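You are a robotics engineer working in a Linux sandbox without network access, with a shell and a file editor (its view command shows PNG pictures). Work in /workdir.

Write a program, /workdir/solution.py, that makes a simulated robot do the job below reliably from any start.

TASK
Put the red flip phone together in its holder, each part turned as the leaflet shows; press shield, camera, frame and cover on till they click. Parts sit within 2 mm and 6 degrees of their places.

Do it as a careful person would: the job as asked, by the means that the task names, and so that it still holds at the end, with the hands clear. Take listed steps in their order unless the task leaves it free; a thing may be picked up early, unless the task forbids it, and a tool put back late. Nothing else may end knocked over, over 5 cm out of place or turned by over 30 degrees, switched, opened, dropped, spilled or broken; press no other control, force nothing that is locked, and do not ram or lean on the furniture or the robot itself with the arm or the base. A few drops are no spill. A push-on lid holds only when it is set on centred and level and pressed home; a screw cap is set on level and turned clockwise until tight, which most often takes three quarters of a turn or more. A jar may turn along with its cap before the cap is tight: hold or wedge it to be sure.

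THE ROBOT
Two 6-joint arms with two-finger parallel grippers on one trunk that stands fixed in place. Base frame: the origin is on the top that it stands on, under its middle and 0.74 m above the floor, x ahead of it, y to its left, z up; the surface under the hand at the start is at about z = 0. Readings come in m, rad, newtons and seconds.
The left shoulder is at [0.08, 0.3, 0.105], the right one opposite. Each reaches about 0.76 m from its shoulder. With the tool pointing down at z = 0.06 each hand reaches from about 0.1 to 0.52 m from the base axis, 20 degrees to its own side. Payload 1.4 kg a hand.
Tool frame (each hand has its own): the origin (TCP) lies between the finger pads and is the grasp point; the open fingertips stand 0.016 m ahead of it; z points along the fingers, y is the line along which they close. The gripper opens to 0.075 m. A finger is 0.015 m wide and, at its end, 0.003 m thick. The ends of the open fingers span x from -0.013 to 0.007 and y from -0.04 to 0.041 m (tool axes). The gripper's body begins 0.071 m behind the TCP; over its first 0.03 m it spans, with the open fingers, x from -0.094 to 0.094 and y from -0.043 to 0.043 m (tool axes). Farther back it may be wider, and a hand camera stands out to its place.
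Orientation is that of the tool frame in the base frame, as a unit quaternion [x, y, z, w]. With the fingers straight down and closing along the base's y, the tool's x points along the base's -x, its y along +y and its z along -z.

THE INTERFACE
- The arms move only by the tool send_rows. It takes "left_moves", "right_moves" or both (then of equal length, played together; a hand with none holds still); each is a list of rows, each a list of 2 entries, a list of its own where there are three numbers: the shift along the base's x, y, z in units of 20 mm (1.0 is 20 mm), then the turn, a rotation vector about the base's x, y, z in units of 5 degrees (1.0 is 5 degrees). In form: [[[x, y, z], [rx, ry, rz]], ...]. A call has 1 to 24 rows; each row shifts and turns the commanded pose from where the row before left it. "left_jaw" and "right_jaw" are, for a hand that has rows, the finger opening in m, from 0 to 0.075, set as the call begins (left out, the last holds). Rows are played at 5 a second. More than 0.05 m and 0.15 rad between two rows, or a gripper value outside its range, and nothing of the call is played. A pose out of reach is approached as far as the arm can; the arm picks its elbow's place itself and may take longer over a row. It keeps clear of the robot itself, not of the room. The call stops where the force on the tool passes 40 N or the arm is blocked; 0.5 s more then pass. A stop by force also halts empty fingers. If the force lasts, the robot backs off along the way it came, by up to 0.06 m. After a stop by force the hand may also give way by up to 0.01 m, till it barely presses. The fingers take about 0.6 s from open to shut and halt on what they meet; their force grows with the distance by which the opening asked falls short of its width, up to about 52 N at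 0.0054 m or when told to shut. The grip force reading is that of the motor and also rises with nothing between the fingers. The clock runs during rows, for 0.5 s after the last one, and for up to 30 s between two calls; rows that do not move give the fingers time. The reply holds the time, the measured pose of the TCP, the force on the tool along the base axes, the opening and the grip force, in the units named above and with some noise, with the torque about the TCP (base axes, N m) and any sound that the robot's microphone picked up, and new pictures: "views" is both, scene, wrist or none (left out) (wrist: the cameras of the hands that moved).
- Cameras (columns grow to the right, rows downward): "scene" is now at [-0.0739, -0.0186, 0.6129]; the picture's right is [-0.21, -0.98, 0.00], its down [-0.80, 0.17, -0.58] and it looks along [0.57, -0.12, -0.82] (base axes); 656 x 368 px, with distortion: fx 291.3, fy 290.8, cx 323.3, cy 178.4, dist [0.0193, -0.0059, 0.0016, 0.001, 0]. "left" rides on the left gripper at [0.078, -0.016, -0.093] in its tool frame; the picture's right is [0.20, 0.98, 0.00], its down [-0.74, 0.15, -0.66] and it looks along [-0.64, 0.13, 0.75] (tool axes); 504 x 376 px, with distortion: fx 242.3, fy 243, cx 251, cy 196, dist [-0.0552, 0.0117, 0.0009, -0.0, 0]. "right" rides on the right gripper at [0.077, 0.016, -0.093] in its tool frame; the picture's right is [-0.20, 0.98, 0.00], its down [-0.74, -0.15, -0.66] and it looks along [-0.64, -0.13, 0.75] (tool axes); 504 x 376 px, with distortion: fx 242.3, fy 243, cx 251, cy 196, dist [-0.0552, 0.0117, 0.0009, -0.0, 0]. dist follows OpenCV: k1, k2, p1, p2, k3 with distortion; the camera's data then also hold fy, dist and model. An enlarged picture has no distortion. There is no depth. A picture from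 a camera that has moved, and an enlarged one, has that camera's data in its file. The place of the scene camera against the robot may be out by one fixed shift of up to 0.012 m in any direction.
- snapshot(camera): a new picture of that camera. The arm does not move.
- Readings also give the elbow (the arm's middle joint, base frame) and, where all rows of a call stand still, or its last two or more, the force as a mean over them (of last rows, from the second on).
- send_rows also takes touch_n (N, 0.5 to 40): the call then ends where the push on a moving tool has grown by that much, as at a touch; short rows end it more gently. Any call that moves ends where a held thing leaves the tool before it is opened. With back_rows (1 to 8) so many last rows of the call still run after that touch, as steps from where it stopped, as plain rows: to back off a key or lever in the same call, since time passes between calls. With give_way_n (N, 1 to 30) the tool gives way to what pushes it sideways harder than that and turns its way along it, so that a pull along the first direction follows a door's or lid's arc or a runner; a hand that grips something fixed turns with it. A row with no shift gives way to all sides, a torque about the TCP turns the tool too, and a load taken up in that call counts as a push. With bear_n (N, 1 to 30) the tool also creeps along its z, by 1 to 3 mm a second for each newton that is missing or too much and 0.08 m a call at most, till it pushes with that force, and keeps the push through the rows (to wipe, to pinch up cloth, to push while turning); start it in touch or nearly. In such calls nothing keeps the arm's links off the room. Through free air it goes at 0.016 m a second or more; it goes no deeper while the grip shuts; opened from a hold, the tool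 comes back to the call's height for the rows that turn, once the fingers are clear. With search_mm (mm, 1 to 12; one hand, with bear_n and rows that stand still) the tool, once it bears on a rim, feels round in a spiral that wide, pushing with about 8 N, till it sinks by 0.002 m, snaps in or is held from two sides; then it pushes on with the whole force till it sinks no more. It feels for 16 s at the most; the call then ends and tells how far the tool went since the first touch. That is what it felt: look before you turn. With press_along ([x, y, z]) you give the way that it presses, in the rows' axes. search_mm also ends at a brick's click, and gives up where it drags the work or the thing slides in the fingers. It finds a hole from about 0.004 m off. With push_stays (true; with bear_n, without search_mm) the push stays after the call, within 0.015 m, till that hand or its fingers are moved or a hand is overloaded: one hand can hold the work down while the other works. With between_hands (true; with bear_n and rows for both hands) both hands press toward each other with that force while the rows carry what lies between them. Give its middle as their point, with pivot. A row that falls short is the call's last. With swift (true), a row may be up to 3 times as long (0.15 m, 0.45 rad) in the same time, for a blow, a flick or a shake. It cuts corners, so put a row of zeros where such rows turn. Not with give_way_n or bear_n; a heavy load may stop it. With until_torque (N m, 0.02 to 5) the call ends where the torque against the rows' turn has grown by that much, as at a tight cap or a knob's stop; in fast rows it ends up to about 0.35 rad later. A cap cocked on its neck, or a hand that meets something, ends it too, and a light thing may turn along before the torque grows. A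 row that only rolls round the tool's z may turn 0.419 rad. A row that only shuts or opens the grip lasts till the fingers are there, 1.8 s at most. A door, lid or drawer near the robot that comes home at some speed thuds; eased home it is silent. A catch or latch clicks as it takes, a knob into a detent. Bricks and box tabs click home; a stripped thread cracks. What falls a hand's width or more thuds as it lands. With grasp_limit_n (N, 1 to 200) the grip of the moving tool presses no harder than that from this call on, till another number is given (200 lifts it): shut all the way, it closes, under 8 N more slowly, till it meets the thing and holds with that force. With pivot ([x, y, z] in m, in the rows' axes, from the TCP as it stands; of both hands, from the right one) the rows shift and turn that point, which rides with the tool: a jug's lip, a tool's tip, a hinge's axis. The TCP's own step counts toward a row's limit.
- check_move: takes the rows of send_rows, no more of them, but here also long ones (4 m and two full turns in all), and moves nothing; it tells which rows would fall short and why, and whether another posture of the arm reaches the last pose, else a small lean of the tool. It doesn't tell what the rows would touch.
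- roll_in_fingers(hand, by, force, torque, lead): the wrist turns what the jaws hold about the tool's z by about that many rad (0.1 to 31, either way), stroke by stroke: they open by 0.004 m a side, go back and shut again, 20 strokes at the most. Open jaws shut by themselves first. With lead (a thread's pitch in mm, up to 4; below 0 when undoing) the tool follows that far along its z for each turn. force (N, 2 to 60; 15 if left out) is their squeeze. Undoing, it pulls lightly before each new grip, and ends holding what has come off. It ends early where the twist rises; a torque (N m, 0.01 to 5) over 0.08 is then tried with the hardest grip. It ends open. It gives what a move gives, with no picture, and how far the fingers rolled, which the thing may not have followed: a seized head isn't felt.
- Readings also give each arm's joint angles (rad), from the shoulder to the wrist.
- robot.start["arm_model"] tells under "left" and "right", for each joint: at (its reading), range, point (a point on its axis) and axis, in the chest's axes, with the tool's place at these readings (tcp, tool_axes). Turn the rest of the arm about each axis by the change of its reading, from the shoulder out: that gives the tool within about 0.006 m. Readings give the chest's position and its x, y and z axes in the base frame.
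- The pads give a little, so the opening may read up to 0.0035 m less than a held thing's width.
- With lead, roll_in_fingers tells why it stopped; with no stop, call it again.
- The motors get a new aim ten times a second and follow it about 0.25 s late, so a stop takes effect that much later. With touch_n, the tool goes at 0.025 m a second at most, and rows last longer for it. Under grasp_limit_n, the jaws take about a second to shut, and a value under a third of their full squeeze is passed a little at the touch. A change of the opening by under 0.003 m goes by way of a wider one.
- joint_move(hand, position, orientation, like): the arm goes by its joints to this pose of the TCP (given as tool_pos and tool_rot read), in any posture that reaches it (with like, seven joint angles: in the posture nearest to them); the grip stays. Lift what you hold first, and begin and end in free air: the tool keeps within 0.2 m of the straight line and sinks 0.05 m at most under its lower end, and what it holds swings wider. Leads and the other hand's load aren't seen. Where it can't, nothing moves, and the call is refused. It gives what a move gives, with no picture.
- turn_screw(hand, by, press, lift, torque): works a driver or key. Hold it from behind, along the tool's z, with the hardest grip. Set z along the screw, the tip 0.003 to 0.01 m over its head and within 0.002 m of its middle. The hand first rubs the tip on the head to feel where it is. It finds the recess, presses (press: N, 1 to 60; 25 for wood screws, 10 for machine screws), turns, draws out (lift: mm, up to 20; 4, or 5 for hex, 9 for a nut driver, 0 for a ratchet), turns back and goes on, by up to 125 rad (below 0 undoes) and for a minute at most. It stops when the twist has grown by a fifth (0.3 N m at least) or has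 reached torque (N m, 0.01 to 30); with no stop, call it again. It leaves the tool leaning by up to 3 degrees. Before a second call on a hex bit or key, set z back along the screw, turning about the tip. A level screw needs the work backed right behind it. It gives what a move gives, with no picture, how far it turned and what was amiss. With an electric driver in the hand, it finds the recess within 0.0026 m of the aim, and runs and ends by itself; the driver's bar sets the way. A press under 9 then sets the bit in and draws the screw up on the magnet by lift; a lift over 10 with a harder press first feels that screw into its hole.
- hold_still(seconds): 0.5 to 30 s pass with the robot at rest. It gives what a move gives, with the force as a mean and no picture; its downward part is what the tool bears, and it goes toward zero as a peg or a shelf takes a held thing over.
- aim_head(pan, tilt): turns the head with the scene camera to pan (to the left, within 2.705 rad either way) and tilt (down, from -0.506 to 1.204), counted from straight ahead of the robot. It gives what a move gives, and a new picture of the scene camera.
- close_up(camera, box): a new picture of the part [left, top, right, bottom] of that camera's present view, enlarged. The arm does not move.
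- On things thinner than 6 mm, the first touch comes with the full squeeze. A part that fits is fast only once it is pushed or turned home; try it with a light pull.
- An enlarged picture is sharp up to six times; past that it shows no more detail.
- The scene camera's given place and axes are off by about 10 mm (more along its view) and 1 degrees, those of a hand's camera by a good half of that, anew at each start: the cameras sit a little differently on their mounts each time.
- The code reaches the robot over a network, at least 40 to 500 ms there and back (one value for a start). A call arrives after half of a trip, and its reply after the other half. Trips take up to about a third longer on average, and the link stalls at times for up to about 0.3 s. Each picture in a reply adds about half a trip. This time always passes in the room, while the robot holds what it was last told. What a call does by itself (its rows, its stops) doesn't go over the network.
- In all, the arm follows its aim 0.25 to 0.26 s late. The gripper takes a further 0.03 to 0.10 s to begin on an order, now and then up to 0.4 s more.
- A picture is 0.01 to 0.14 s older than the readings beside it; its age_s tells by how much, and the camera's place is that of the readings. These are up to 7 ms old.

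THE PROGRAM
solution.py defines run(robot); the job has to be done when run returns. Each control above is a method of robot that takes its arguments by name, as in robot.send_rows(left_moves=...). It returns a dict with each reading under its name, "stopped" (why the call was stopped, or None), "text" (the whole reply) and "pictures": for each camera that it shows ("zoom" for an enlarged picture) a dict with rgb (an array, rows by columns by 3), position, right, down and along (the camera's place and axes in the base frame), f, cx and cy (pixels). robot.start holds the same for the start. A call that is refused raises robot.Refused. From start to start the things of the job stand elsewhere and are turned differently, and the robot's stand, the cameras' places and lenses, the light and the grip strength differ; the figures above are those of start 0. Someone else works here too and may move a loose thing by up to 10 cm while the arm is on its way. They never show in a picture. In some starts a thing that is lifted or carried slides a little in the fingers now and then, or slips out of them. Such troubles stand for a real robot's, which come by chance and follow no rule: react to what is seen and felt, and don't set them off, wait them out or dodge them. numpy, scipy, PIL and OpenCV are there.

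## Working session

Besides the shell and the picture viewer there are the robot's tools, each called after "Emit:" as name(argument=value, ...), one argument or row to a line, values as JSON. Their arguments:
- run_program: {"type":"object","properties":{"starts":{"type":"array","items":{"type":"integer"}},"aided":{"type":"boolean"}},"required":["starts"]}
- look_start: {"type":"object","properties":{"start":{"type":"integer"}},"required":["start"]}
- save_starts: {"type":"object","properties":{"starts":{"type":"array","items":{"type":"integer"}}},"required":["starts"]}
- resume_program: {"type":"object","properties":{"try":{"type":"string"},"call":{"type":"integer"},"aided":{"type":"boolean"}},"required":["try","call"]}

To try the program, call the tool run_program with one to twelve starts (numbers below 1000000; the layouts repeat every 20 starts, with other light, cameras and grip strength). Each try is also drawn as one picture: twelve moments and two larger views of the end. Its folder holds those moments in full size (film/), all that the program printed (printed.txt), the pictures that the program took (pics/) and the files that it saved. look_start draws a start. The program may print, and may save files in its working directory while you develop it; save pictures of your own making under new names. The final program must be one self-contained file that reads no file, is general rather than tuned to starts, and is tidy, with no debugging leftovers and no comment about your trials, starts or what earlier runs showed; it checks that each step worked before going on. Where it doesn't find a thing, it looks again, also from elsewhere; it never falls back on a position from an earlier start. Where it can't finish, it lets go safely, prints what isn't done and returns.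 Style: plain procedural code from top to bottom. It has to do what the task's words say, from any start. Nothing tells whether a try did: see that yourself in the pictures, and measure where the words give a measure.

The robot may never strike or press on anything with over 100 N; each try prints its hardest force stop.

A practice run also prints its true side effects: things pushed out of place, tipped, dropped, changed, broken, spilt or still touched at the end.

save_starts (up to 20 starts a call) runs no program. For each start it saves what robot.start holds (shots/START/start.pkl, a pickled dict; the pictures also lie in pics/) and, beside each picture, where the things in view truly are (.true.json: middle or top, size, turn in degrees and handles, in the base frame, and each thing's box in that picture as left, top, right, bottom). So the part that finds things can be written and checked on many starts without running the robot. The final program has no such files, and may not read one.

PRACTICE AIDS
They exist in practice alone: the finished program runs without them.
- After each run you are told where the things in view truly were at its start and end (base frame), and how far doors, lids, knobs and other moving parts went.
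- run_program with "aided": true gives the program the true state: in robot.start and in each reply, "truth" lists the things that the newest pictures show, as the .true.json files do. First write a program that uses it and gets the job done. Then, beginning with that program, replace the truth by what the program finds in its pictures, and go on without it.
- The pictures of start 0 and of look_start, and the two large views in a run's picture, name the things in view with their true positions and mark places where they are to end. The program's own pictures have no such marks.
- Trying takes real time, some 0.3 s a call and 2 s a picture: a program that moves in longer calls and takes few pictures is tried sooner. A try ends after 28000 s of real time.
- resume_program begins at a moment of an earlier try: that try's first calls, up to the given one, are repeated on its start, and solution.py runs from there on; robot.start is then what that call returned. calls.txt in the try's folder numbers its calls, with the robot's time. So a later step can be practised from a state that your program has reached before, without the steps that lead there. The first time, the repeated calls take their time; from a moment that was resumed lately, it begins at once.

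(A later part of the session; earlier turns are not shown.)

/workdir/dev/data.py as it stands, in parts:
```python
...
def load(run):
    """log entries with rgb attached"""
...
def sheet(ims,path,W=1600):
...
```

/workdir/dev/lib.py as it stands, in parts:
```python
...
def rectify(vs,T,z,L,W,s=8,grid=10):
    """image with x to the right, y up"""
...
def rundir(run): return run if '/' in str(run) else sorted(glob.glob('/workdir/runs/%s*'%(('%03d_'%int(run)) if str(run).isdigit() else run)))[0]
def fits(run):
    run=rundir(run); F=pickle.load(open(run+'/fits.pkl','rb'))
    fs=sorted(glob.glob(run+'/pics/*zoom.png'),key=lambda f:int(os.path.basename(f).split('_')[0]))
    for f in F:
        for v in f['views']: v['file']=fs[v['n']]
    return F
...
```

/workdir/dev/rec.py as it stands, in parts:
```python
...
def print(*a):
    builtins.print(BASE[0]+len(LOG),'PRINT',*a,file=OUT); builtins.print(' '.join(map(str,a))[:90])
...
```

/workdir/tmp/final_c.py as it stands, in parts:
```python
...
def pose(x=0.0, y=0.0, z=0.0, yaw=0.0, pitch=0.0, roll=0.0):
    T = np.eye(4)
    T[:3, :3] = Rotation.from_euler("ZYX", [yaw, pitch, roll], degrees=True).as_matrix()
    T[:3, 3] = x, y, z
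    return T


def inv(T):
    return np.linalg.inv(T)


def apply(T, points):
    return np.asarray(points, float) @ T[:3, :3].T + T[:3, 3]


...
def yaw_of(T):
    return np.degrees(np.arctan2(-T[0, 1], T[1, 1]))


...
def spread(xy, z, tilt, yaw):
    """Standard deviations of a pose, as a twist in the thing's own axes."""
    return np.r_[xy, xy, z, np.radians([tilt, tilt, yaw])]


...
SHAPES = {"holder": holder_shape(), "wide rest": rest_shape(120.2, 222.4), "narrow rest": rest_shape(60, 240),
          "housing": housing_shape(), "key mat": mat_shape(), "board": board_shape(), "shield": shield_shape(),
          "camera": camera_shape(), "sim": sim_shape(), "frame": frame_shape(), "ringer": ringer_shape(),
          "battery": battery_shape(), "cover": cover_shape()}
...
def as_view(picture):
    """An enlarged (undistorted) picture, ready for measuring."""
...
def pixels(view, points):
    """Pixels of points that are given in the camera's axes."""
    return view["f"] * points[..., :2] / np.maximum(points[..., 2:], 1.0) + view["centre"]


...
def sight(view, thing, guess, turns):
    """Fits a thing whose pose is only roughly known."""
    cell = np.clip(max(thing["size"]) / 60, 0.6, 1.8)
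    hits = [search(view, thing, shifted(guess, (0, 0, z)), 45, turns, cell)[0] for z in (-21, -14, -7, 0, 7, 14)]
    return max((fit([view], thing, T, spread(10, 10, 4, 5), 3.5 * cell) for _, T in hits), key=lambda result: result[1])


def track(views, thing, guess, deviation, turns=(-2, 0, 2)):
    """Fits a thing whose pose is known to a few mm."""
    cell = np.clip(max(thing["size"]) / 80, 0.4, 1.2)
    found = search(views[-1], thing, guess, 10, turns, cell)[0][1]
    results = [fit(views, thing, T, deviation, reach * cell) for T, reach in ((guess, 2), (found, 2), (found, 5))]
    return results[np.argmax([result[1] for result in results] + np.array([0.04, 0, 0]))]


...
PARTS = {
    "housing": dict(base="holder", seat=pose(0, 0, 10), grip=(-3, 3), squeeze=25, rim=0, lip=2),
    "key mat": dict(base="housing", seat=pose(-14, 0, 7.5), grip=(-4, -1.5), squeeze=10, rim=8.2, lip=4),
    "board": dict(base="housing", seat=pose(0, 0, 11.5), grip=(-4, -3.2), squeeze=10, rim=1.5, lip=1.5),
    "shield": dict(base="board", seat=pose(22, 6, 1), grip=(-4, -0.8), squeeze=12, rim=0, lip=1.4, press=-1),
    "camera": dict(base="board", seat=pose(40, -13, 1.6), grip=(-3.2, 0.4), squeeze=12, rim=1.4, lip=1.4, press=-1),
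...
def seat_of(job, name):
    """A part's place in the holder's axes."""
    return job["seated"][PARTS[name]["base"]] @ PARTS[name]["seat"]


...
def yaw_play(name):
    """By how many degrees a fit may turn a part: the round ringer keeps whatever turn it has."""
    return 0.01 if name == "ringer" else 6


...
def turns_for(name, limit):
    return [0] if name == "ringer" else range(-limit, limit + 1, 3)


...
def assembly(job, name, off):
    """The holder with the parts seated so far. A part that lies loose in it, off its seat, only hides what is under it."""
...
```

View /workdir/tmp/a.png

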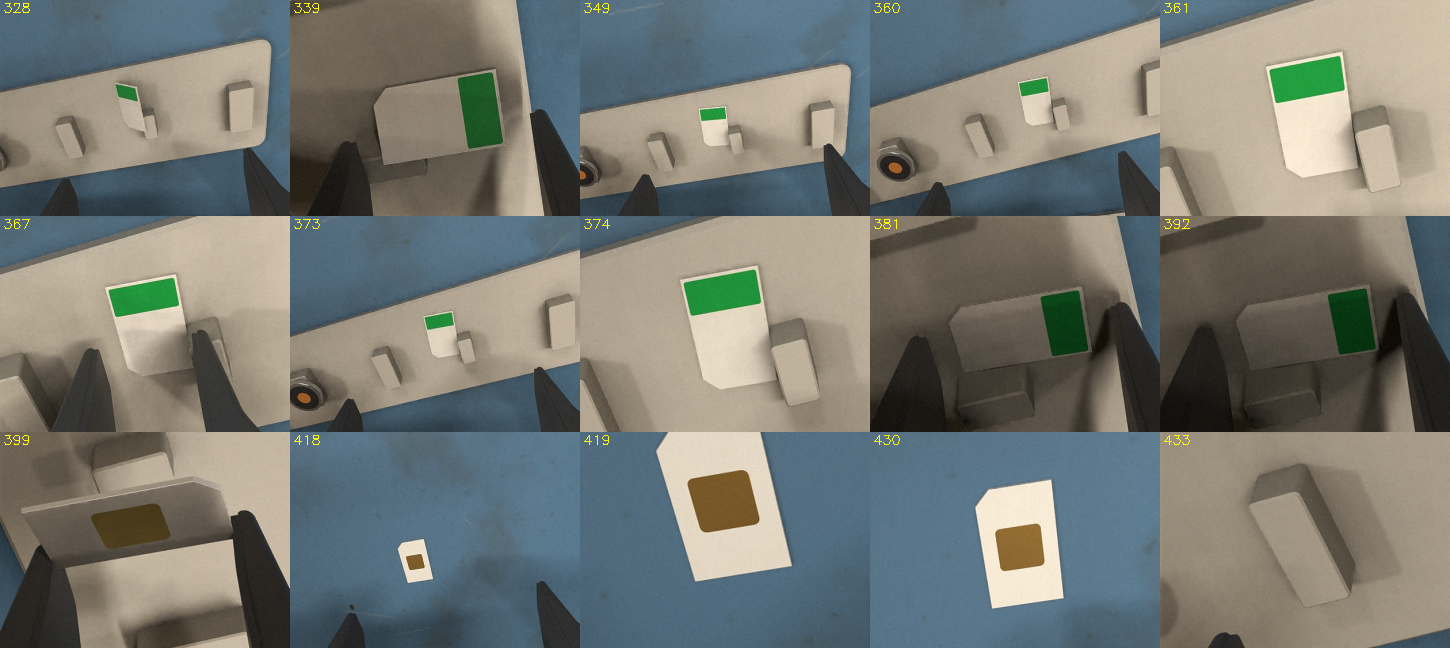

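```bash
cd /workdir; sed -n 330,532p src/70_work.py
```

```text
    note("grasp " + arm["name"], misses, grasp)
    if abs(yaw_of(inv(arm["hand"]) @ T @ grasp)) > 25:
        travel(arm, at_height(T @ grasp, CARRY))
        job["places"][name] = sight(look(arm, ground, T, 45), ground, T, turns_for(name, 6))[0]
    send(arm, [STILL], opening_for(job, name, ground, grasp, misses))
    pick_up(job, arm, name, ground, grasp)
    job["misses"] = job["drags"] = 0


def see_lying(arm, name, T, ground):
    """Measures a part anew that lies under the hand, together with its ground."""
    thing, alone = SHAPES[name], ground is SHAPES[name]
    view = look(arm, thing, T, 12 if alone or is_large(thing) else 30)
    T, share, _ = track([view], ground, T, spread(5, 5, 1, min(2, yaw_play(name)) if alone else 2))
    if share < 0.45 or not on_table(T):
        raise Mishap(f"the {name} is no longer where it was")
    return T if alone else level(arm, T)


def steer(job, arm, name, ground, grasp, height, tolerance, bias):
    """Brings the fingertips over their grasp of a lying part, to a height on it or as far down as they get."""
    for tries in range(10):
        goal = shifted(job["places"][name] @ grasp, (0, 0, height - grasp[2, 3]))
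        error = step_between(arm["hand"], within_reach(arm, goal))
        note("pick", height, error, arm=arm)
        own = np.r_[error[:3] @ flat(goal)[:3, :3], np.degrees(error[3:]) @ flat(goal)[:3, :3]]
        too_high = max(SHAPES[name]["size"][2] + 2.5, 6.5) + 6 * abs(goal[2, 1])
        if arm["push"] > TOUCH and tries > 0 and height - own[2] > too_high:
            break
        if arm["push"] > TOUCH and tries > 1:
            own[2] = max(own[2], 0)
        if (np.abs(own) < np.multiply(tolerance, 1 + tries / 6)).all():
            return
        correct(arm, error)
        job["places"][name] = shifted(see_lying(arm, name, shifted(job["places"][name], -bias), ground), bias)
    raise Mishap(f"the fingers do not get round the {name}")


def pick_up(job, arm, name, ground, grasp):
    """Steers the open fingers down round a part, shuts them and lifts it.

    Beside a small part that lies flat and alone they first feel for the ground. They sink by about 1 mm as they shut.
    Where they stand on something, they follow it down as they close in, and squeeze only once they bear on it less.
    """
    job["width"], bias = extents(name, grasp)[1], np.zeros(3)
    steer(job, arm, name, ground, grasp, SHAPES[name]["size"][2] + 8, [3, 2.5, 4, 2, 2, 3], bias)
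    if not is_large(ground) and tilt_of(job["places"][name]) < 10:
        steer(job, arm, name, ground, grasp, 2, [2.5, 2, 1.5, 2, 2, 3], bias)
        gone = bear_down(arm, TOUCH, 9)
        T = see_lying(arm, name, job["places"][name], ground)
        if arm["push"] >= TOUCH:
            bias = (along_sight(arm, T, arm["hand"][:3, 3], T[:3, 2]) - T)[:3, 3]
            bias *= np.linalg.norm(bias) < 5
        note("bias", gone, np.r_[bias, 0, 0, 0], arm=arm)
        settle(arm, upward(gone))
        job["places"][name] = shifted(see_lying(arm, name, T, ground), bias)
    steer(job, arm, name, ground, grasp, grasp[2, 3] + 0.9, [1.5, 0.6 if name == "sim" else 1.1, 0.6, 0.7, 1, 1.5], bias)
    before = arm["hand"]  # note
    grounded = arm["push"] > TOUCH and ground is SHAPES[name]
    if grounded:
        send(arm, [STILL] * 2, job["width"] + 3)
        bear_down(arm, TOUCH + 3, 5)
    send(arm, [STILL] * 5, job["width"] - 5, grasp_limit_n=PARTS[name]["squeeze"])
    if grounded:
        send(arm, [STILL] * 4 + straight(upward(1 + max(arm["push"], 0) / 3), 1) + [STILL] * 6)
    held = inv(arm["hand"]) @ job["places"][name]
    note("shut", arm["opening"], inv(held), step_between(before, arm["hand"])[2], arm=arm)
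    if not spans(job, arm):
        raise Mishap(f"the fingers have not shut on the {name}")
    job["held"], job["offers"], job["trail"] = shifted(held, (0, -held[1, 3], 0)), 0, [job["places"][name]]
    forget_sounds(job)
    rise(arm, CARRY)
    see_held(job, arm, name)


def spans(job, arm):
    return -3.5 < arm["opening"] - job["width"] < 1.5


def holds(job, arm):
    return spans(job, arm) and arm["squeeze"] > 1


def see_held(job, arm, name):
    """Measures how the part sits in the hand. It may have slid or swung in the fingers.

    The phone's edges mislead a free fit of a small part, so over the phone it may only slide along the fingers.
    """
    thing, guess = SHAPES[name], arm["hand"] @ job["held"]
    guided = job["offers"] > 0 and not is_large(thing)
    free = spread(2, 3, 6, yaw_play(name))
    for margin, swings, deviation, enough in ((7, [0], spread(0.1, 3, 0.5, 0.1) if guided else free, 0.55),
                                              (22, [0, -15, 15, -30, 30], free, 0.45)):
        if not holds(job, arm):
            break
        view = look(arm, thing, guess, margin)
        T, share, _ = max((track([view], thing, arm["hand"] @ pose(pitch=swing) @ job["held"], deviation,
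                                 turns_for(name, 0 if guided else 3)) for swing in swings), key=lambda result: result[1])
        if guided:
            T = along_sight(arm, T, guess[:3, 3], arm["hand"][:3, 0])
        note("raw", share, inv(T) @ arm["hand"], arm["opening"])
        held = inv(arm["hand"]) @ T
        if share > enough and abs(held[1, 3]) < 3:
            job["held"] = held
            return
    raise Mishap(f"the {name} is not in the hand as it was")


def room_map(job, arm, name):
    """How far each grid point is from anything that the last survey shows on the blue mat, this part left out."""
    view = dict(job["survey"], camera=shifted(job["survey"]["camera"], [*(arm["holder"] - job["holder"])[:2, 3], 0]))
    top = sample(cv2.GaussianBlur(view["image"], (0, 0), 2), pixels(view, apply(inv(view["camera"]), GRID)))
    blueness = (top[..., 2] - top[..., 0]) / top.sum(2).clip(1)
    bare = blueness > np.percentile(blueness, [25, 85]).mean()
    score, shown = search(view, SHAPES[name], at_height(flat(job["places"][name]), 0), 30, [-4, 0, 4], 1.5)[0]
    if score > 0.5:
        bare |= (np.abs(apply(inv(shown), GRID)[..., :2]) < np.array(SHAPES[name]["size"][:2]) / 2 + 14).all(2)
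    note("room", score, shown)
    return 4 * cv2.distanceTransform(cv2.medianBlur(np.pad(bare, 3).astype(np.uint8), 5), cv2.DIST_L2, 5)[3:-3, 3:-3]


def drag_board(job, arm):
    """Pulls the board toward the bare mat by its SIM socket, lengthwise or downhill. It is too thin to grasp on a slant."""
    T, thing, room = job["places"]["board"], SHAPES["board"], room_map(job, arm, "board")
    socket, downhill = pose(-34), -np.sign(T[2, 1])
    choices = []
    for x, y in ((0, 25 * downhill), (0, 40 * downhill), (-40, 0), (-70, 0), (-100, 0), (-130, 0)):
        goal = flat(T) @ pose(x, y)
        plan = choose_grasp([arm], "board", [T @ socket, goal @ socket])
        clear = np.minimum(sample(room, (apply(goal, thing["edges"][None, :, :3]) - GRID[0, 0])[..., 1::-1] / 4), 14)
        if plan:
            merit = clear.mean() + clear.min() / 3 - np.hypot(x, y) / 60 + 30 * abs(T[2, 1]) * (x == 0)
            choices.append((merit, goal @ socket, socket @ plan[1]))
    if not choices:
        raise Mishap("the board cannot be pulled clear")
    _, goal, hook = max(choices, key=lambda choice: choice[0])
    note("drag", 0, inv(flat(T) @ socket) @ goal)
    send(arm, [STILL] * 2, 1)
    for height in (11, 2):
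        steer(job, arm, "board", thing, hook, height, [2.5, 2.5, 0.5 + height / 3, 3, 3, 3], np.zeros(3))
    for _ in range(7):
        way = (goal - job["places"]["board"] @ socket)[:3, 3] * [1, 1, 0]
        if np.linalg.norm(way) < 6:
            break
        way *= min(np.linalg.norm(way) + 4, 32) / np.linalg.norm(way)
        send(arm, [STILL] * 4 + straight(np.r_[way, 0, 0, 0], 3), bear_n=3, press_along=[0, 0, -1])
        guess = shifted(job["places"]["board"], way)
        T, share, _ = sight(look(arm, thing, guess, 30), thing, guess, turns_for("board", 18))
        note("dragged", share, inv(T) @ arm["hand"], arm=arm)
        moved_by = np.linalg.norm(((T - job["places"]["board"]) @ socket)[:2, 3])
        job["places"]["board"] = T if share > 0.5 else guess
        if share < 0.5 or moved_by < 3 or np.linalg.norm((T @ hook - arm["hand"])[:2, 3]) > 14:
            break
    rise(arm, CARRY)


def free_places(job, arm, name):
    """Places on the bare mat for a part, the best first: roomy, and near to where it came from."""
    merit = np.minimum(room_map(job, arm, name), 85) - 0.05 * np.linalg.norm(GRID - job["places"][name][:3, 3], axis=2)
    for centre, radius in [(other["points"][0], 195) for other in job["arms"]] + [(place, 50) for place in job["shunned"]]:
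        merit[np.linalg.norm((GRID - centre)[..., :2], axis=2) < radius] = -np.inf
    return GRID[::4, ::4].reshape(-1, 3)[np.argsort(-merit[::4, ::4].ravel())[:150]]


def put_down(job, arm, name):
    """Lays the held part on the mat, turned so that it can be taken from there to its seat."""
    grasp = inv(job["held"])
    grasp = pose(*grasp[:3, 3], yaw_of(grasp), -np.clip(np.degrees(np.arcsin(grasp[2, 0])), -2, MOST_LEAN))
    for place in free_places(job, arm, name):
        for yaw in sorted(range(-150, 151, 15), key=abs):
            T = pose(*place, yaw)
            if reaches(arm, T @ grasp) and all(
                    choose_grasp(job["arms"], name, [T @ pose(yaw=play)]) for play in (-12, 12)):
                note("put down", 0, T)
                job["shunned"].append(place)
                travel(arm, at_height(T @ grasp, CARRY), pace=GENTLE)
                settle(arm, step_between(arm["hand"], at_height(T, 10) @ grasp))
                bear_down(arm, TOUCH + 2, 28)
                let_go(job, arm, name)
                job["shunned"].pop()
                return
    raise Mishap(f"there is no room to put the {name} down")


def let_go(job, arm, name):
    if not latched(arm, name):
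        ease_off(arm)
    job["places"][name], job["held"] = flat(arm["hand"] @ job["held"]), None
    send(arm, [STILL] * 3, job["width"] + 6)
    rise(arm, CARRY)


# ---------------------------------------------------------------- fitting a part


def assembly(job, name, off):
    """The holder with the parts seated so far. A part that lies loose in it, off its seat, only hides what is under it."""
    parts = [(SHAPES[other], T) for other, T in job["seated"].items() if other != "holder"]
    if off is not None:
        size = np.add(SHAPES[name]["size"], [2, 2, 1])
        parts.append((make_thing(size, [np.zeros((0, 11))], [box(0, 0, *size)]), seat_of(job, name) @ off))
    return piled(SHAPES["holder"], parts)
```

```bash
cd /workdir && cat src/40_vision.py | grep -n "^def \|^[A-Z_]* =" ; cat src/60_look.py; cat dev/data.py | head -50; cat runs/051_start264/pics/$(ls runs/051_start264/pics | grep zoom.json | head -1)
```

```text
4:def as_view(picture):
15:def pixels(view, points):
20:def sample(image, uv):
25:def hide(view, points, margin):
32:def behind_boxes(points, eye, boxes):
40:def facing(thing, eye):
48:def visible(view, thing, T):
58:def match_edges(view, edges, T, reach):
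83:def edge_errors(view, edges, T, found, normal):
93:def slid(edges, slides):
99:def fit(views, thing, guess, deviation, reach=2.0):
128:def search(view, thing, guess, reach, turns, cell, count=1):
# ---------------------------------------------------------------- looking


def close_up(robot, camera, lens, directions):
    """An enlarged view that takes in these directions (x/z and y/z in the camera's axes)."""
    square = np.minimum(np.sum(directions ** 2, 1, keepdims=True), 2)
    uv = lens["f"] * directions * (1 + lens["dist"][0] * square + lens["dist"][1] * square ** 2)
    size = np.array(lens["rgb"].shape[1::-1])
    low = np.clip(uv.min(0) + [lens["cx"], lens["cy"]], 0, size - 40)
    high = np.clip(uv.max(0) + [lens["cx"], lens["cy"]], low + 40, size)
    return as_view(robot.close_up(camera=camera, box=[int(v) for v in (*low, *high)])["pictures"]["zoom"])


def photograph(arm, points, margin):
    """A hand camera's view of these points and of a margin round them."""
    camera = arm["hand"] @ arm["eye"]
    points = apply(inv(camera), points)
    points = np.vstack([points + [x, y, 0] for x in (-margin, margin) for y in (-margin, margin)])
    view = close_up(arm["robot"], arm["name"], arm["lens"], points[:, :2] / np.maximum(points[:, 2:], 1))
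    return dict(view, camera=camera)


def look(arm, thing, guess, margin):
    """A hand camera's view of a thing, with the fingers masked."""
    view = photograph(arm, apply(guess, thing["corners"]), margin)
    for side in (1, -1):
        for sections in zip(FINGER, FINGER[1:]):
            hull = [[x, side * (arm["opening"] / 2 + y), z]
                    for z, x0, x1, thickness in sections for x in (x0, x1) for y in (0.5, thickness)]
            hide(view, apply(inv(arm["eye"]), hull), 0.3)
    return view


def level(arm, T):
    """Takes a thing just seen as level, which corrects the hand's skew. Gives the thing's new pose."""
    skew = (Rotation.from_rotvec(np.cross(T[:3, 2], [0, 0, 1])) * Rotation.from_matrix(arm["skew"])).as_rotvec()
    skew = Rotation.from_rotvec(skew / max(1, np.degrees(np.linalg.norm(skew)) / MOST_SKEW)).as_matrix()
    relative = inv(arm["hand"]) @ T
    arm["skew"], arm["hand"] = skew, turned(arm["hand"], skew @ arm["skew"].T)
    return arm["hand"] @ relative


def along_sight(arm, T, point, normal):
    """A pose slid along the hand camera's line of sight into a plane. A small thing's size hardly tells its distance."""
    ray = T[:3, 3] - (arm["hand"] @ arm["eye"])[:3, 3]
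    return shifted(T, ray * ((point - T[:3, 3]) @ normal) / (ray @ normal))


def parking(arm, x=270, y=360, yaw=0):
    return pose(x, arm["side"] * y, 115, arm["side"] * yaw)


def see_fingertips(arm, guess, reach):
    """Seeks both open fingertips within so many mm of a guess. Gives their pose and the share of edges that agree."""
    edges = mirrored(moved(fingertip_shape(), pose(y=37.5)), 1)
    views, hits, results = [], [], []
    for side in (1, -1):
        tip = make_thing((0, 0, 0), [moved(edges[side * edges[:, 1] > 0], pose(y=-37.5 * side))])
        views.append(photograph(arm, [apply(guess, [0, 37.5 * side, 0])], reach + 6))
        hits.append([T[:3, 3] for _, T in search(views[-1], tip, guess @ pose(y=37.5 * side), reach, [0], 0.25, 4)])
    eye = views[0]["camera"][:3, 3]
    for a in hits[0]:
        for b in hits[1]:
            shift = eye + ((a + b) / 2 - eye) * 75 / np.linalg.norm(a - b) - guess[:3, 3]
            results.append(fit(views, make_thing((0, 0, 0), [edges]), shifted(guess, shift), spread(3, 3, 0.05, 1), 1)[:2])
    return max(results, key=lambda result: result[1])


def find_fingertips(arm):
    """Measures where the camera truly sits against the open fingertips.

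    What lies behind them can mislead, so they are looked at in several places, till three results agree.
    """
    nominal, found = pose(-0.8, 0, 1.7, pitch=-35) @ pose(yaw=180), np.zeros((0, 6))
    for x, y, yaw in ((300, 300, -40), (250, 300, -80), (220, 250, -50), (300, 300, -100), (350, 250, -60),
                      (300, 200, 0), (220, 200, 40), (240, 150, -20), (200, 400, -60)):
        travel(arm, parking(arm, x, y, yaw), opening=75)
        T, _ = see_fingertips(arm, arm["hand"] @ nominal @ pose(3), 24)
        T, share = see_fingertips(arm, T, 8)
        note("tips", share, inv(arm["hand"] @ nominal) @ T)
        if share > 0.65:
            found = np.vstack([found, to_twist(inv(arm["hand"] @ nominal) @ T)])
            for result in found:
                alike = found[np.linalg.norm((found - result)[:, :3], axis=1) < 0.35]
                if len(alike) >= 3:
                    arm["eye"] = nominal @ inv(nominal @ from_twist(np.median(alike, 0))) @ arm["eye"]
                    return
    raise Mishap(f"the {arm['name']} camera does not find its fingertips")


def survey(robot):
    """One sharp view of the whole work place, stitched from enlarged pictures of the scene camera."""
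    lens = robot.aim_head(pan=0.0, tilt=1.0)["pictures"]["scene"]
    whole = dict(as_view(lens), image=np.zeros((720, 1900, 3), np.float32), hidden=np.zeros((720, 1900), np.uint8),
                 f=1100.0, centre=np.array([950.0, 290.0]))
    for left in (0, 633, 1266):
        for top in (0, 358):
            corners = np.array([[left + u, top + v] for u in (-3, 637) for v in (-3, 365)])
            tile = close_up(robot, "scene", lens, (corners - whole["centre"]) / whole["f"])
            scale = whole["f"] / tile["f"]
            warp = np.c_[scale * np.eye(2), whole["centre"] - scale * tile["centre"]]
            cv2.warpAffine(tile["image"], warp, (1900, 720), whole["image"], cv2.INTER_LINEAR, cv2.BORDER_TRANSPARENT)
    return whole


def spot(view, thing, height):
    """The likeliest (score, pose) pairs for a thing in the survey, the best first."""
    longest = max(thing["size"])
    cell = np.clip(longest / 45, 0.9, 3)
    turns = np.arange(0, 360, np.clip(round(300 / longest), 2, 10))
    found = [hit for y in (-375, -225, -75, 75, 225, 375)
             for hit in search(view, thing, pose(300, y, height), (240, 78), turns, cell)]
    closer = [turn + half for turn in (-3, -1.5, 0, 1.5, 3) for half in (0, 180)]
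    return sorted((search(view, thing, T, 6, closer, max(cell / 2, 0.7))[0] for _, T in found), key=lambda hit: -hit[0])


def rebased(thing, origin):
    """The thing with its axes at a pose on it, which is turned but little."""
    return dict(thing, edges=moved(thing["edges"], inv(origin)), boxes=thing["boxes"] - np.tile(origin[:3, 3], 2))


def laden(rest, parts, origin=np.eye(4)):
    """A rest with parts at their poses on it as one thing."""
    return rebased(piled(SHAPES[rest], [(SHAPES[name], T) for name, T in parts.items()]), origin)


def without(view, thing, T):
    """The view with a thing at pose T masked."""
    view = dict(view, hidden=view["hidden"].copy())
    hide(view, apply(inv(view["camera"]) @ T, thing["corners"]), 0.6)
    return view


def sight(view, thing, guess, turns):
    """Fits a thing whose pose is only roughly known."""
    cell = np.clip(max(thing["size"]) / 60, 0.6, 1.8)
    hits = [search(view, thing, shifted(guess, (0, 0, z)), 45, turns, cell)[0] for z in (-21, -14, -7, 0, 7, 14)]
    return max((fit([view], thing, T, spread(10, 10, 4, 5), 3.5 * cell) for _, T in hits), key=lambda result: result[1])


def track(views, thing, guess, deviation, turns=(-2, 0, 2)):
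    """Fits a thing whose pose is known to a few mm."""
    cell = np.clip(max(thing["size"]) / 80, 0.4, 1.2)
    found = search(views[-1], thing, guess, 10, turns, cell)[0][1]
    results = [fit(views, thing, T, deviation, reach * cell) for T, reach in ((guess, 2), (found, 2), (found, 5))]
    return results[np.argmax([result[1] for result in results] + np.array([0.04, 0, 0]))]


import numpy as np, cv2, pickle, json, glob, os
def load(run):
    """log entries with rgb attached"""
    run=glob.glob('/workdir/runs/%03d_*'%run)[0] if isinstance(run,int) else run
    L=pickle.load(open(run+'/log.pkl','rb'))
    fs={}
    for f in sorted(glob.glob(run+'/pics/*.png'),key=lambda f:int(os.path.basename(f).split('_')[0])):
        n,c=os.path.basename(f)[:-4].split('_')
        if int(n)>0: fs.setdefault(c,[]).append(f)
    for d in L:
        for c,p in d['pictures'].items():
            p['file']=fs[c].pop(0); p['rgb']=cv2.imread(p['file'])[:,:,::-1].copy()
    return L
def views(L):
    V={}
    for d in L:
        for c,p in d['pictures'].items():
            V.setdefault(d['tag'],[]).append(p)
    return V
def mosaic(ps,f=None):
    ps=[p for p in ps if 'dist' not in p]
    f=f or max(p['f'] for p in ps)
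    B=np.array([[(0-p['cx'])/p['f'],(0-p['cy'])/p['f'],(p['rgb'].shape[1]-1-p['cx'])/p['f'],(p['rgb'].shape[0]-1-p['cy'])/p['f']] for p in ps])*f
    x0,y0=B[:,:2].min(0); x1,y1=B[:,2:].max(0)
    M=np.zeros((int(y1-y0),int(x1-x0),3),np.uint8)
    for p in ps:
        s=f/p['f']; A=np.array([[s,0,-s*p['cx']-x0],[0,s,-s*p['cy']-y0]])
        cv2.warpAffine(p['rgb'],A,M.shape[1::-1],M,cv2.INTER_CUBIC,cv2.BORDER_TRANSPARENT)
    return dict(ps[0],rgb=M,f=f,cx=-x0,cy=-y0)
def sheet(ims,path,W=1600):
    rows=[];cur=[];w=0
    for i in ims:
        if cur and w+i.shape[1]>W: rows.append(cur);cur=[];w=0
        cur.append(i);w+=i.shape[1]
    rows.append(cur)
    W=max(sum(i.shape[1] for i in r) for r in rows)
    out=[]
    for r in rows:
        M=np.zeros((max(i.shape[0] for i in r),W,3),np.uint8);x=0
        for i in r: M[:i.shape[0],x:x+i.shape[1]]=i;x+=i.shape[1]
        out.append(M)
    cv2.imwrite(path,np.vstack(out)[:,:,::-1])
{"position": [0.2313, 0.3336, 0.2236], "right": [0.4608, 0.8874, -0.0127], "down": [0.6765, -0.3419, 0.6523], "along": [0.5745, -0.3091, -0.7579], "f": 784.3, "cx": 471.8, "cy": 327.3, "age_s": 0.045}
```

```bash
cd /workdir/dev && cat > x31.py <<'E'
from lib import *
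import json
# x31.py run start:X:Y ...  offline check of the parts hidden at the end, from the program's own pictures
def seated(upto):
    job={'seated':{'holder':np.eye(4)}}
    for n in PARTS:
        job['seated'][n]=seat_of(job,n)
        if n==upto: return job
def one(a):
    s,X,Y=a.split(':'); run=rundir(sys.argv[1]+'_start'+s); H=pose(float(X),float(Y),0)
    fs=sorted(glob.glob(run+'/pics/*zoom.png'),key=lambda f:int(os.path.basename(f).split('_')[0]))
    C=[]
    for f in fs:
        p=json.load(open(f[:-4]+'.json'))
        if p['position'][2]>0.4: continue
        p['rgb']=cv2.imread(f)[:,:,::-1].copy(); v=as_view(p)
        uv=pixels(v,apply(inv(v['camera'])@H,[[0,0,22],[50,0,22],[-50,0,22]])); h,w=v['hidden'].shape
        if np.abs(uv[0]/[w,h]-0.5).max()<0.22 and 0.35<np.linalg.norm(uv[1]-uv[2])/max(w,h)<0.9:
            yaw=np.degrees(np.arctan2(p['right'][0],p['right'][1]))
            if abs(yaw)>35 and abs(yaw)<85: C.append((f,v))
    out=[];txt=s
    for upto,names in (('battery',['ringer','battery']),('sim',['shield','sim'])):
        job=seated(upto); A=assembly(job,upto,None); best=None
        while C:
            f,v=C.pop(); T,share,_=sight(v,A,H,range(-6,7,3))
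            if share<0.6: continue
            R=[]
            for n in names:
                S=T@job['seated'][n]; P,sh,_=track([v],SHAPES[n],S,spread(5,0.05,0.05,yaw_play(n)),turns_for(n,9)); R.append((n,inv(S)@P,sh))
            if min(r[2] for r in R)>0.55: best=(f,v,T,R); break
        if best is None: txt+=' | %s NOT SEEN'%upto; continue
        f,v,T,R=best
        for n,o,sh in R: txt+=' | %s %+.1f %+.1f mm %+.1f deg (%.2f)'%(n,o[0,3],o[1,3],yaw_of(o),sh)
        im=rectify([v],T,job['seated'][upto][2,3]+(4 if upto=='battery' else 1),120,64,3,0); cv2.putText(im,s+':'+os.path.basename(f)[:-9],(3,12),0,0.45,(255,255,0)); out.append(im)
    return txt,out[::-1]
from multiprocessing import Pool
cv2.setNumThreads(1)
R=Pool(2).map(one,sys.argv[2:])
for t,_ in R: print(t)
sheet([i for _,o in R for i in o],'/workdir/tmp/a.png',1450)
E
time OMP_NUM_THREADS=1 python3 x31.py 051 264:370:30 265:320:-20 266:320:80 267:370:30 268:370:80 269:370:-20 270:270:30 272:370:30 273:370:30 274:370:80 275:370:80
```

```text
264 | ringer -0.0 -0.4 mm +0.0 deg (0.95) | battery +0.4 -0.2 mm -0.9 deg (0.59) | shield -0.0 +0.1 mm -0.4 deg (0.86) | sim -1.7 -1.3 mm -0.3 deg (0.67)
265 | ringer -0.0 -0.2 mm -0.0 deg (1.00) | battery -0.0 +0.1 mm +0.2 deg (0.64) | shield +0.0 +0.2 mm -0.1 deg (0.89) | sim -1.2 -1.4 mm -0.9 deg (0.70)
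266 | ringer -0.1 -0.3 mm +0.0 deg (0.86) | battery +0.6 -0.1 mm -0.1 deg (0.65) | shield +0.2 +0.2 mm -0.4 deg (0.82) | sim +0.7 +0.2 mm -0.1 deg (1.00)
267 | ringer +0.1 -0.5 mm +0.0 deg (0.95) | battery +0.1 -0.1 mm +0.3 deg (0.59) | sim NOT SEEN
268 | ringer +0.3 -0.5 mm +0.0 deg (0.85) | battery +0.5 -0.4 mm +0.3 deg (0.57) | shield +0.0 -0.1 mm +0.0 deg (0.82) | sim +0.2 +0.0 mm -0.4 deg (0.99)
269 | ringer -0.2 +0.2 mm +0.0 deg (0.76) | battery +0.3 +0.1 mm +0.4 deg (0.55) | shield +0.1 -0.0 mm -0.3 deg (0.89) | sim -1.9 -1.6 mm -0.9 deg (0.64)
270 | ringer -0.1 -0.3 mm +0.0 deg (0.86) | battery +0.6 +0.5 mm -0.3 deg (0.64) | shield -0.0 +0.2 mm +0.9 deg (0.78) | sim -1.8 -1.3 mm -1.0 deg (0.62)
272 | ringer -0.1 -0.1 mm -0.0 deg (0.98) | battery +0.5 -0.1 mm -0.9 deg (0.59) | sim NOT SEEN
273 | battery NOT SEEN | sim NOT SEEN
274 | battery NOT SEEN | sim NOT SEEN
275 | ringer +0.5 -0.2 mm -0.0 deg (0.98) | battery +0.1 +0.0 mm -0.2 deg (0.59) | shield +0.1 -0.4 mm -2.7 deg (0.86) | sim -0.0 -0.1 mm +0.3 deg (1.00)
real	1m59.885s
user	3m34.875s
sys	0m3.156s
```

View /workdir/tmp/a.png

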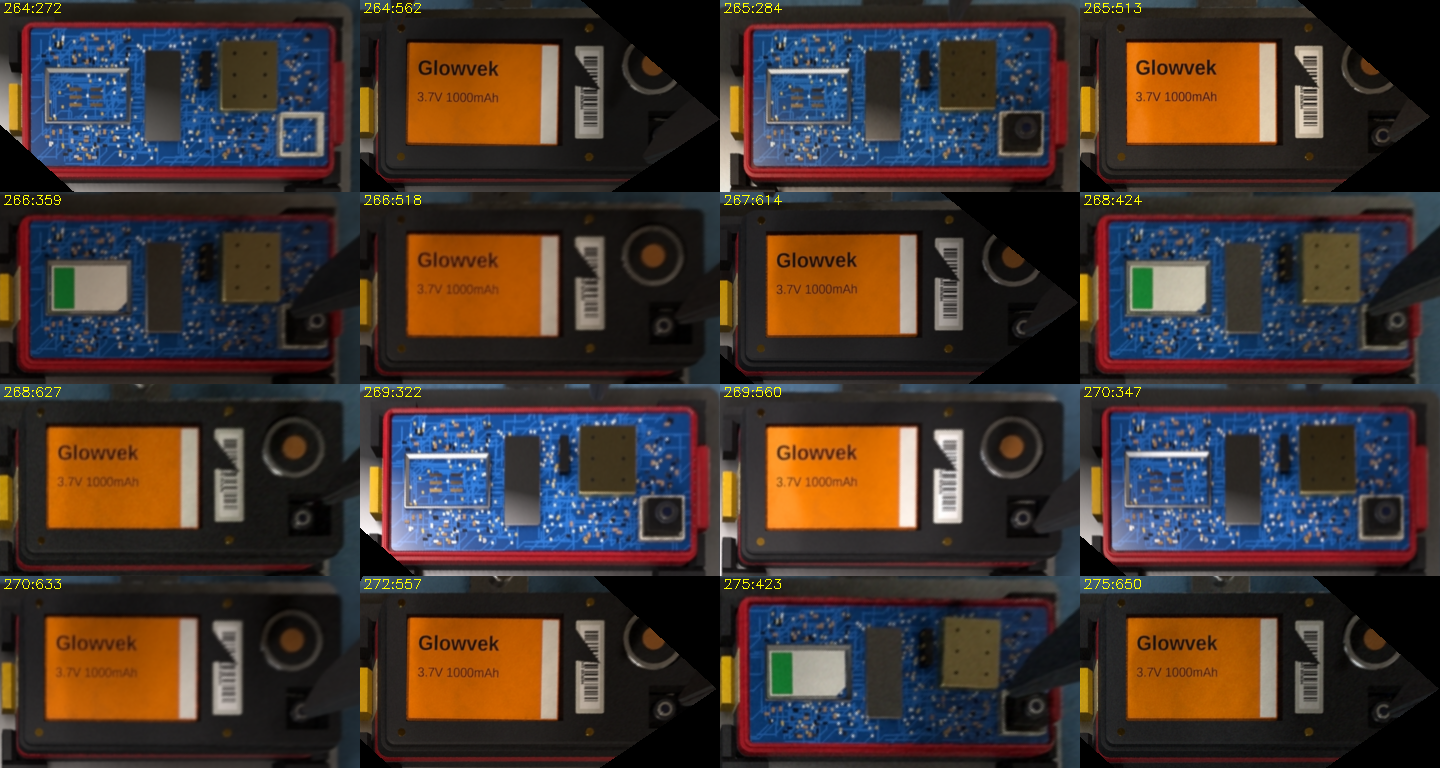

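```bash
cd /workdir/dev && python3 - <<'E'
s=open('x31.py').read()
s=s.replace("""            yaw=np.degrees(np.arctan2(p['right'][0],p['right'][1]))
            if abs(yaw)>35 and abs(yaw)<85: C.append((f,v))""","""            hsv=cv2.cvtColor(p['rgb'],cv2.COLOR_RGB2HSV); k=(100/np.linalg.norm(uv[1]-uv[2]))**2; ok=(hsv[...,1]>130)&(hsv[...,2]>50)
            area=lambda a,b:k*(ok&(hsv[...,0]>=a)&(hsv[...,0]<=b)).sum()
            C.append((f,v,area(50,85),area(9,20),area(0,4)+area(172,180)))""")
s=s.replace("0.35<np.linalg.norm(uv[1]-uv[2])/max(w,h)<0.9","0.3<np.linalg.norm(uv[1]-uv[2])/max(w,h)<1.0").replace("<0.22","<0.3")
s=s.replace("f,v=C.pop(); T,","""f,v,green,orange,red=C.pop()
            if (upto=='sim' and (green<35 or red<250)) or (upto=='battery' and (orange<500 or red>1200)): continue
            T,""")
s=s.replace("        while C:\n","        C=list(C0)\n        while C:\n").replace("    out=[];txt=s","    out=[];txt=s;C0=list(C)")
s=s.replace("if min(r[2] for r in R)>0.55:","if R[0][2]>0.6 and R[1][2]>(0.85 if upto=='sim' else 0.55):")
open('x31.py','w').write(s)
E
time OMP_NUM_THREADS=1 python3 x31.py 051 264:370:30 265:320:-20 266:320:80 267:370:30 268:370:80 269:370:-20 270:270:30 272:370:30 273:370:30 274:370:80 275:370:80; cd ..; head -60 runs/049_start252/out.txt | cut -c1-150 | tail -25; cat dev/e9.py
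```

```text
264 | ringer -0.4 -0.6 mm -0.0 deg (0.87) | battery +0.4 -0.5 mm -0.5 deg (0.59) | shield -0.1 -0.0 mm +0.1 deg (0.90) | sim +0.4 -0.4 mm -0.2 deg (0.91)
265 | ringer -0.5 -0.6 mm +0.0 deg (0.87) | battery -0.0 -0.3 mm +0.3 deg (0.69) | shield +0.0 +0.0 mm +0.5 deg (0.92) | sim +0.9 -0.3 mm +0.1 deg (0.89)
266 | ringer -0.5 -0.4 mm +0.0 deg (0.86) | battery +0.4 -0.2 mm -0.5 deg (0.78) | shield +0.1 +0.1 mm -0.3 deg (0.92) | sim +0.9 +0.0 mm +0.1 deg (0.90)
267 | ringer -0.3 -0.7 mm +0.0 deg (0.86) | battery +0.2 +0.2 mm +0.2 deg (0.77) | shield -0.0 -0.2 mm -2.8 deg (0.91) | sim +0.1 -0.1 mm +0.6 deg (0.97)
268 | ringer -0.1 -0.4 mm +0.0 deg (0.84) | battery +0.5 -0.1 mm -0.2 deg (0.69) | shield -0.0 -0.1 mm +0.1 deg (0.92) | sim +0.6 +0.1 mm -0.5 deg (0.90)
269 | ringer -0.4 +0.1 mm -0.0 deg (0.86) | battery +0.3 +0.0 mm +0.1 deg (0.72) | sim NOT SEEN
270 | ringer -0.1 -0.7 mm -0.0 deg (0.84) | battery +0.4 +0.1 mm -0.4 deg (0.70) | shield -0.0 -0.1 mm +1.0 deg (0.90) | sim +0.2 -0.2 mm -0.2 deg (0.87)
272 | ringer -0.0 -0.0 mm -0.0 deg (0.84) | battery +0.8 +0.2 mm -1.0 deg (0.66) | sim NOT SEEN
273 | ringer -0.0 -0.5 mm -0.0 deg (0.86) | battery +0.3 -0.4 mm +0.1 deg (0.70) | sim NOT SEEN
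274 | ringer +0.0 +0.1 mm +0.0 deg (0.84) | battery +0.8 -0.6 mm +0.5 deg (0.60) | shield +0.0 +0.2 mm +0.2 deg (0.93) | sim +0.7 -0.0 mm -0.4 deg (0.91)
275 | ringer +0.0 -0.2 mm +0.0 deg (0.83) | battery +0.1 +0.3 mm -0.0 deg (0.71) | shield -0.3 -0.3 mm -2.6 deg (0.91) | sim +0.1 -0.1 mm +0.3 deg (0.91)
93 == done housing wall 272 cpu 31 sim 142.2
97 on rest 1.00 [0.02 -0.01 0.00 | -0.00 -0.00 -0.08] 0.94
97 grasp left 0.00 [-4.00 0.00 -1.50 | 0.00 -4.00 0.00]
98 pick 11.70 [11.08 5.08 -30.34 | 0.23 0.23 4.91] Fz-1 s1.00
100 pick 11.70 [-2.51 2.85 -1.31 | -0.33 0.26 -0.18] Fz2 s0.98
100 pick -0.60 [-2.51 2.85 -13.61 | -0.33 0.26 -0.18] Fz2 s0.98
102 pick -0.60 [-0.46 3.23 -0.36 | -0.36 -0.07 -0.06] Fz2 s0.97
104 pick -0.60 [-0.30 0.69 0.20 | -0.17 0.19 -0.37] Fz3 s0.97
105 shut 41.50 [-3.63 -0.77 -2.49 | 0.18 -3.83 0.60] -1.69 Fz-0 s0.97
107 raw 0.90 [-4.62 0.14 -3.24 | 1.66 -3.35 0.19] 41.50
109 raw 0.89 [-4.41 0.15 -3.51 | 1.57 -3.54 0.17] 41.50
110 set 12.27 [-1.63 -3.05 42.34 | -1.27 0.60 -0.39] 3.28 Fz-2 s0.86
112 raw 0.96 [-4.42 0.15 -3.50 | 1.58 -3.49 0.19] 41.50
113 set 12.27 [-2.07 0.62 15.03 | 0.71 -0.21 -0.71] 2.34 Fz1 s0.80
115 raw 0.96 [-4.43 0.15 -3.50 | 1.60 -3.48 0.20] 41.50
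116 set 12.27 [-1.18 0.72 12.57 | 0.47 -0.05 -0.38] 1.32 Fz2 s0.82
118 raw 0.96 [-4.31 0.17 -3.64 | 1.53 -3.57 0.15] 41.50
119 set 12.39 [0.06 -0.53 12.36 | 0.26 -0.22 0.02] 0.54 Fz2 s0.82
121 raw 0.97 [-4.26 0.18 -3.69 | 1.51 -3.59 0.14] 41.50
122 set 12.44 [-0.63 0.53 10.10 | 0.25 0.10 0.19] 0.70 Fz1 s0.83
124 raw 0.97 [-4.28 0.17 -3.67 | 1.51 -3.58 0.15] 41.50
125 set 12.42 [-0.59 0.44 10.64 | 0.23 0.15 0.19] 0.66 Fz1 s0.82
127 raw 0.97 [-4.33 0.17 -3.61 | 1.54 -3.55 0.17] 41.50
128 set 12.37 [0.53 -1.15 12.49 | -0.00 -0.20 0.05] 1.18 Fz2 s0.82
130 raw 0.97 [-4.38 0.16 -3.55 | 1.56 -3.51 0.17] 41.50
_run,_fit_part,_make_job,_prepare=run,fit_part,make_job,prepare
def fit_part(job,name):
    if name in job['seated'] or LAST in job['seated']: return
    TAG[0]=name; _fit_part(job,name); tr(job['robot'],name); save()
def make_job(robot): return _make_job(robot) if STATES is None else undump(robot)
def prepare(job):
    if STATES is None: _prepare(job)
def run(robot):
    try: _run(Rec(robot))
    except Exception: print('FAILED by exception in',TAG[0]); traceback.print_exc(file=OUT)
    save()
_adv2=advance; KEEP=[]
def undump(robot,_u=undump):
    j=_u(robot); KEEP.append((j['misses'],j['trail'])); return j
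def advance(job,name):
    if KEEP: job['misses'],job['trail']=KEEP.pop()
    _adv2(job,name)
real	1m49.605s
user	2m52.208s
sys	0m1.914s
```

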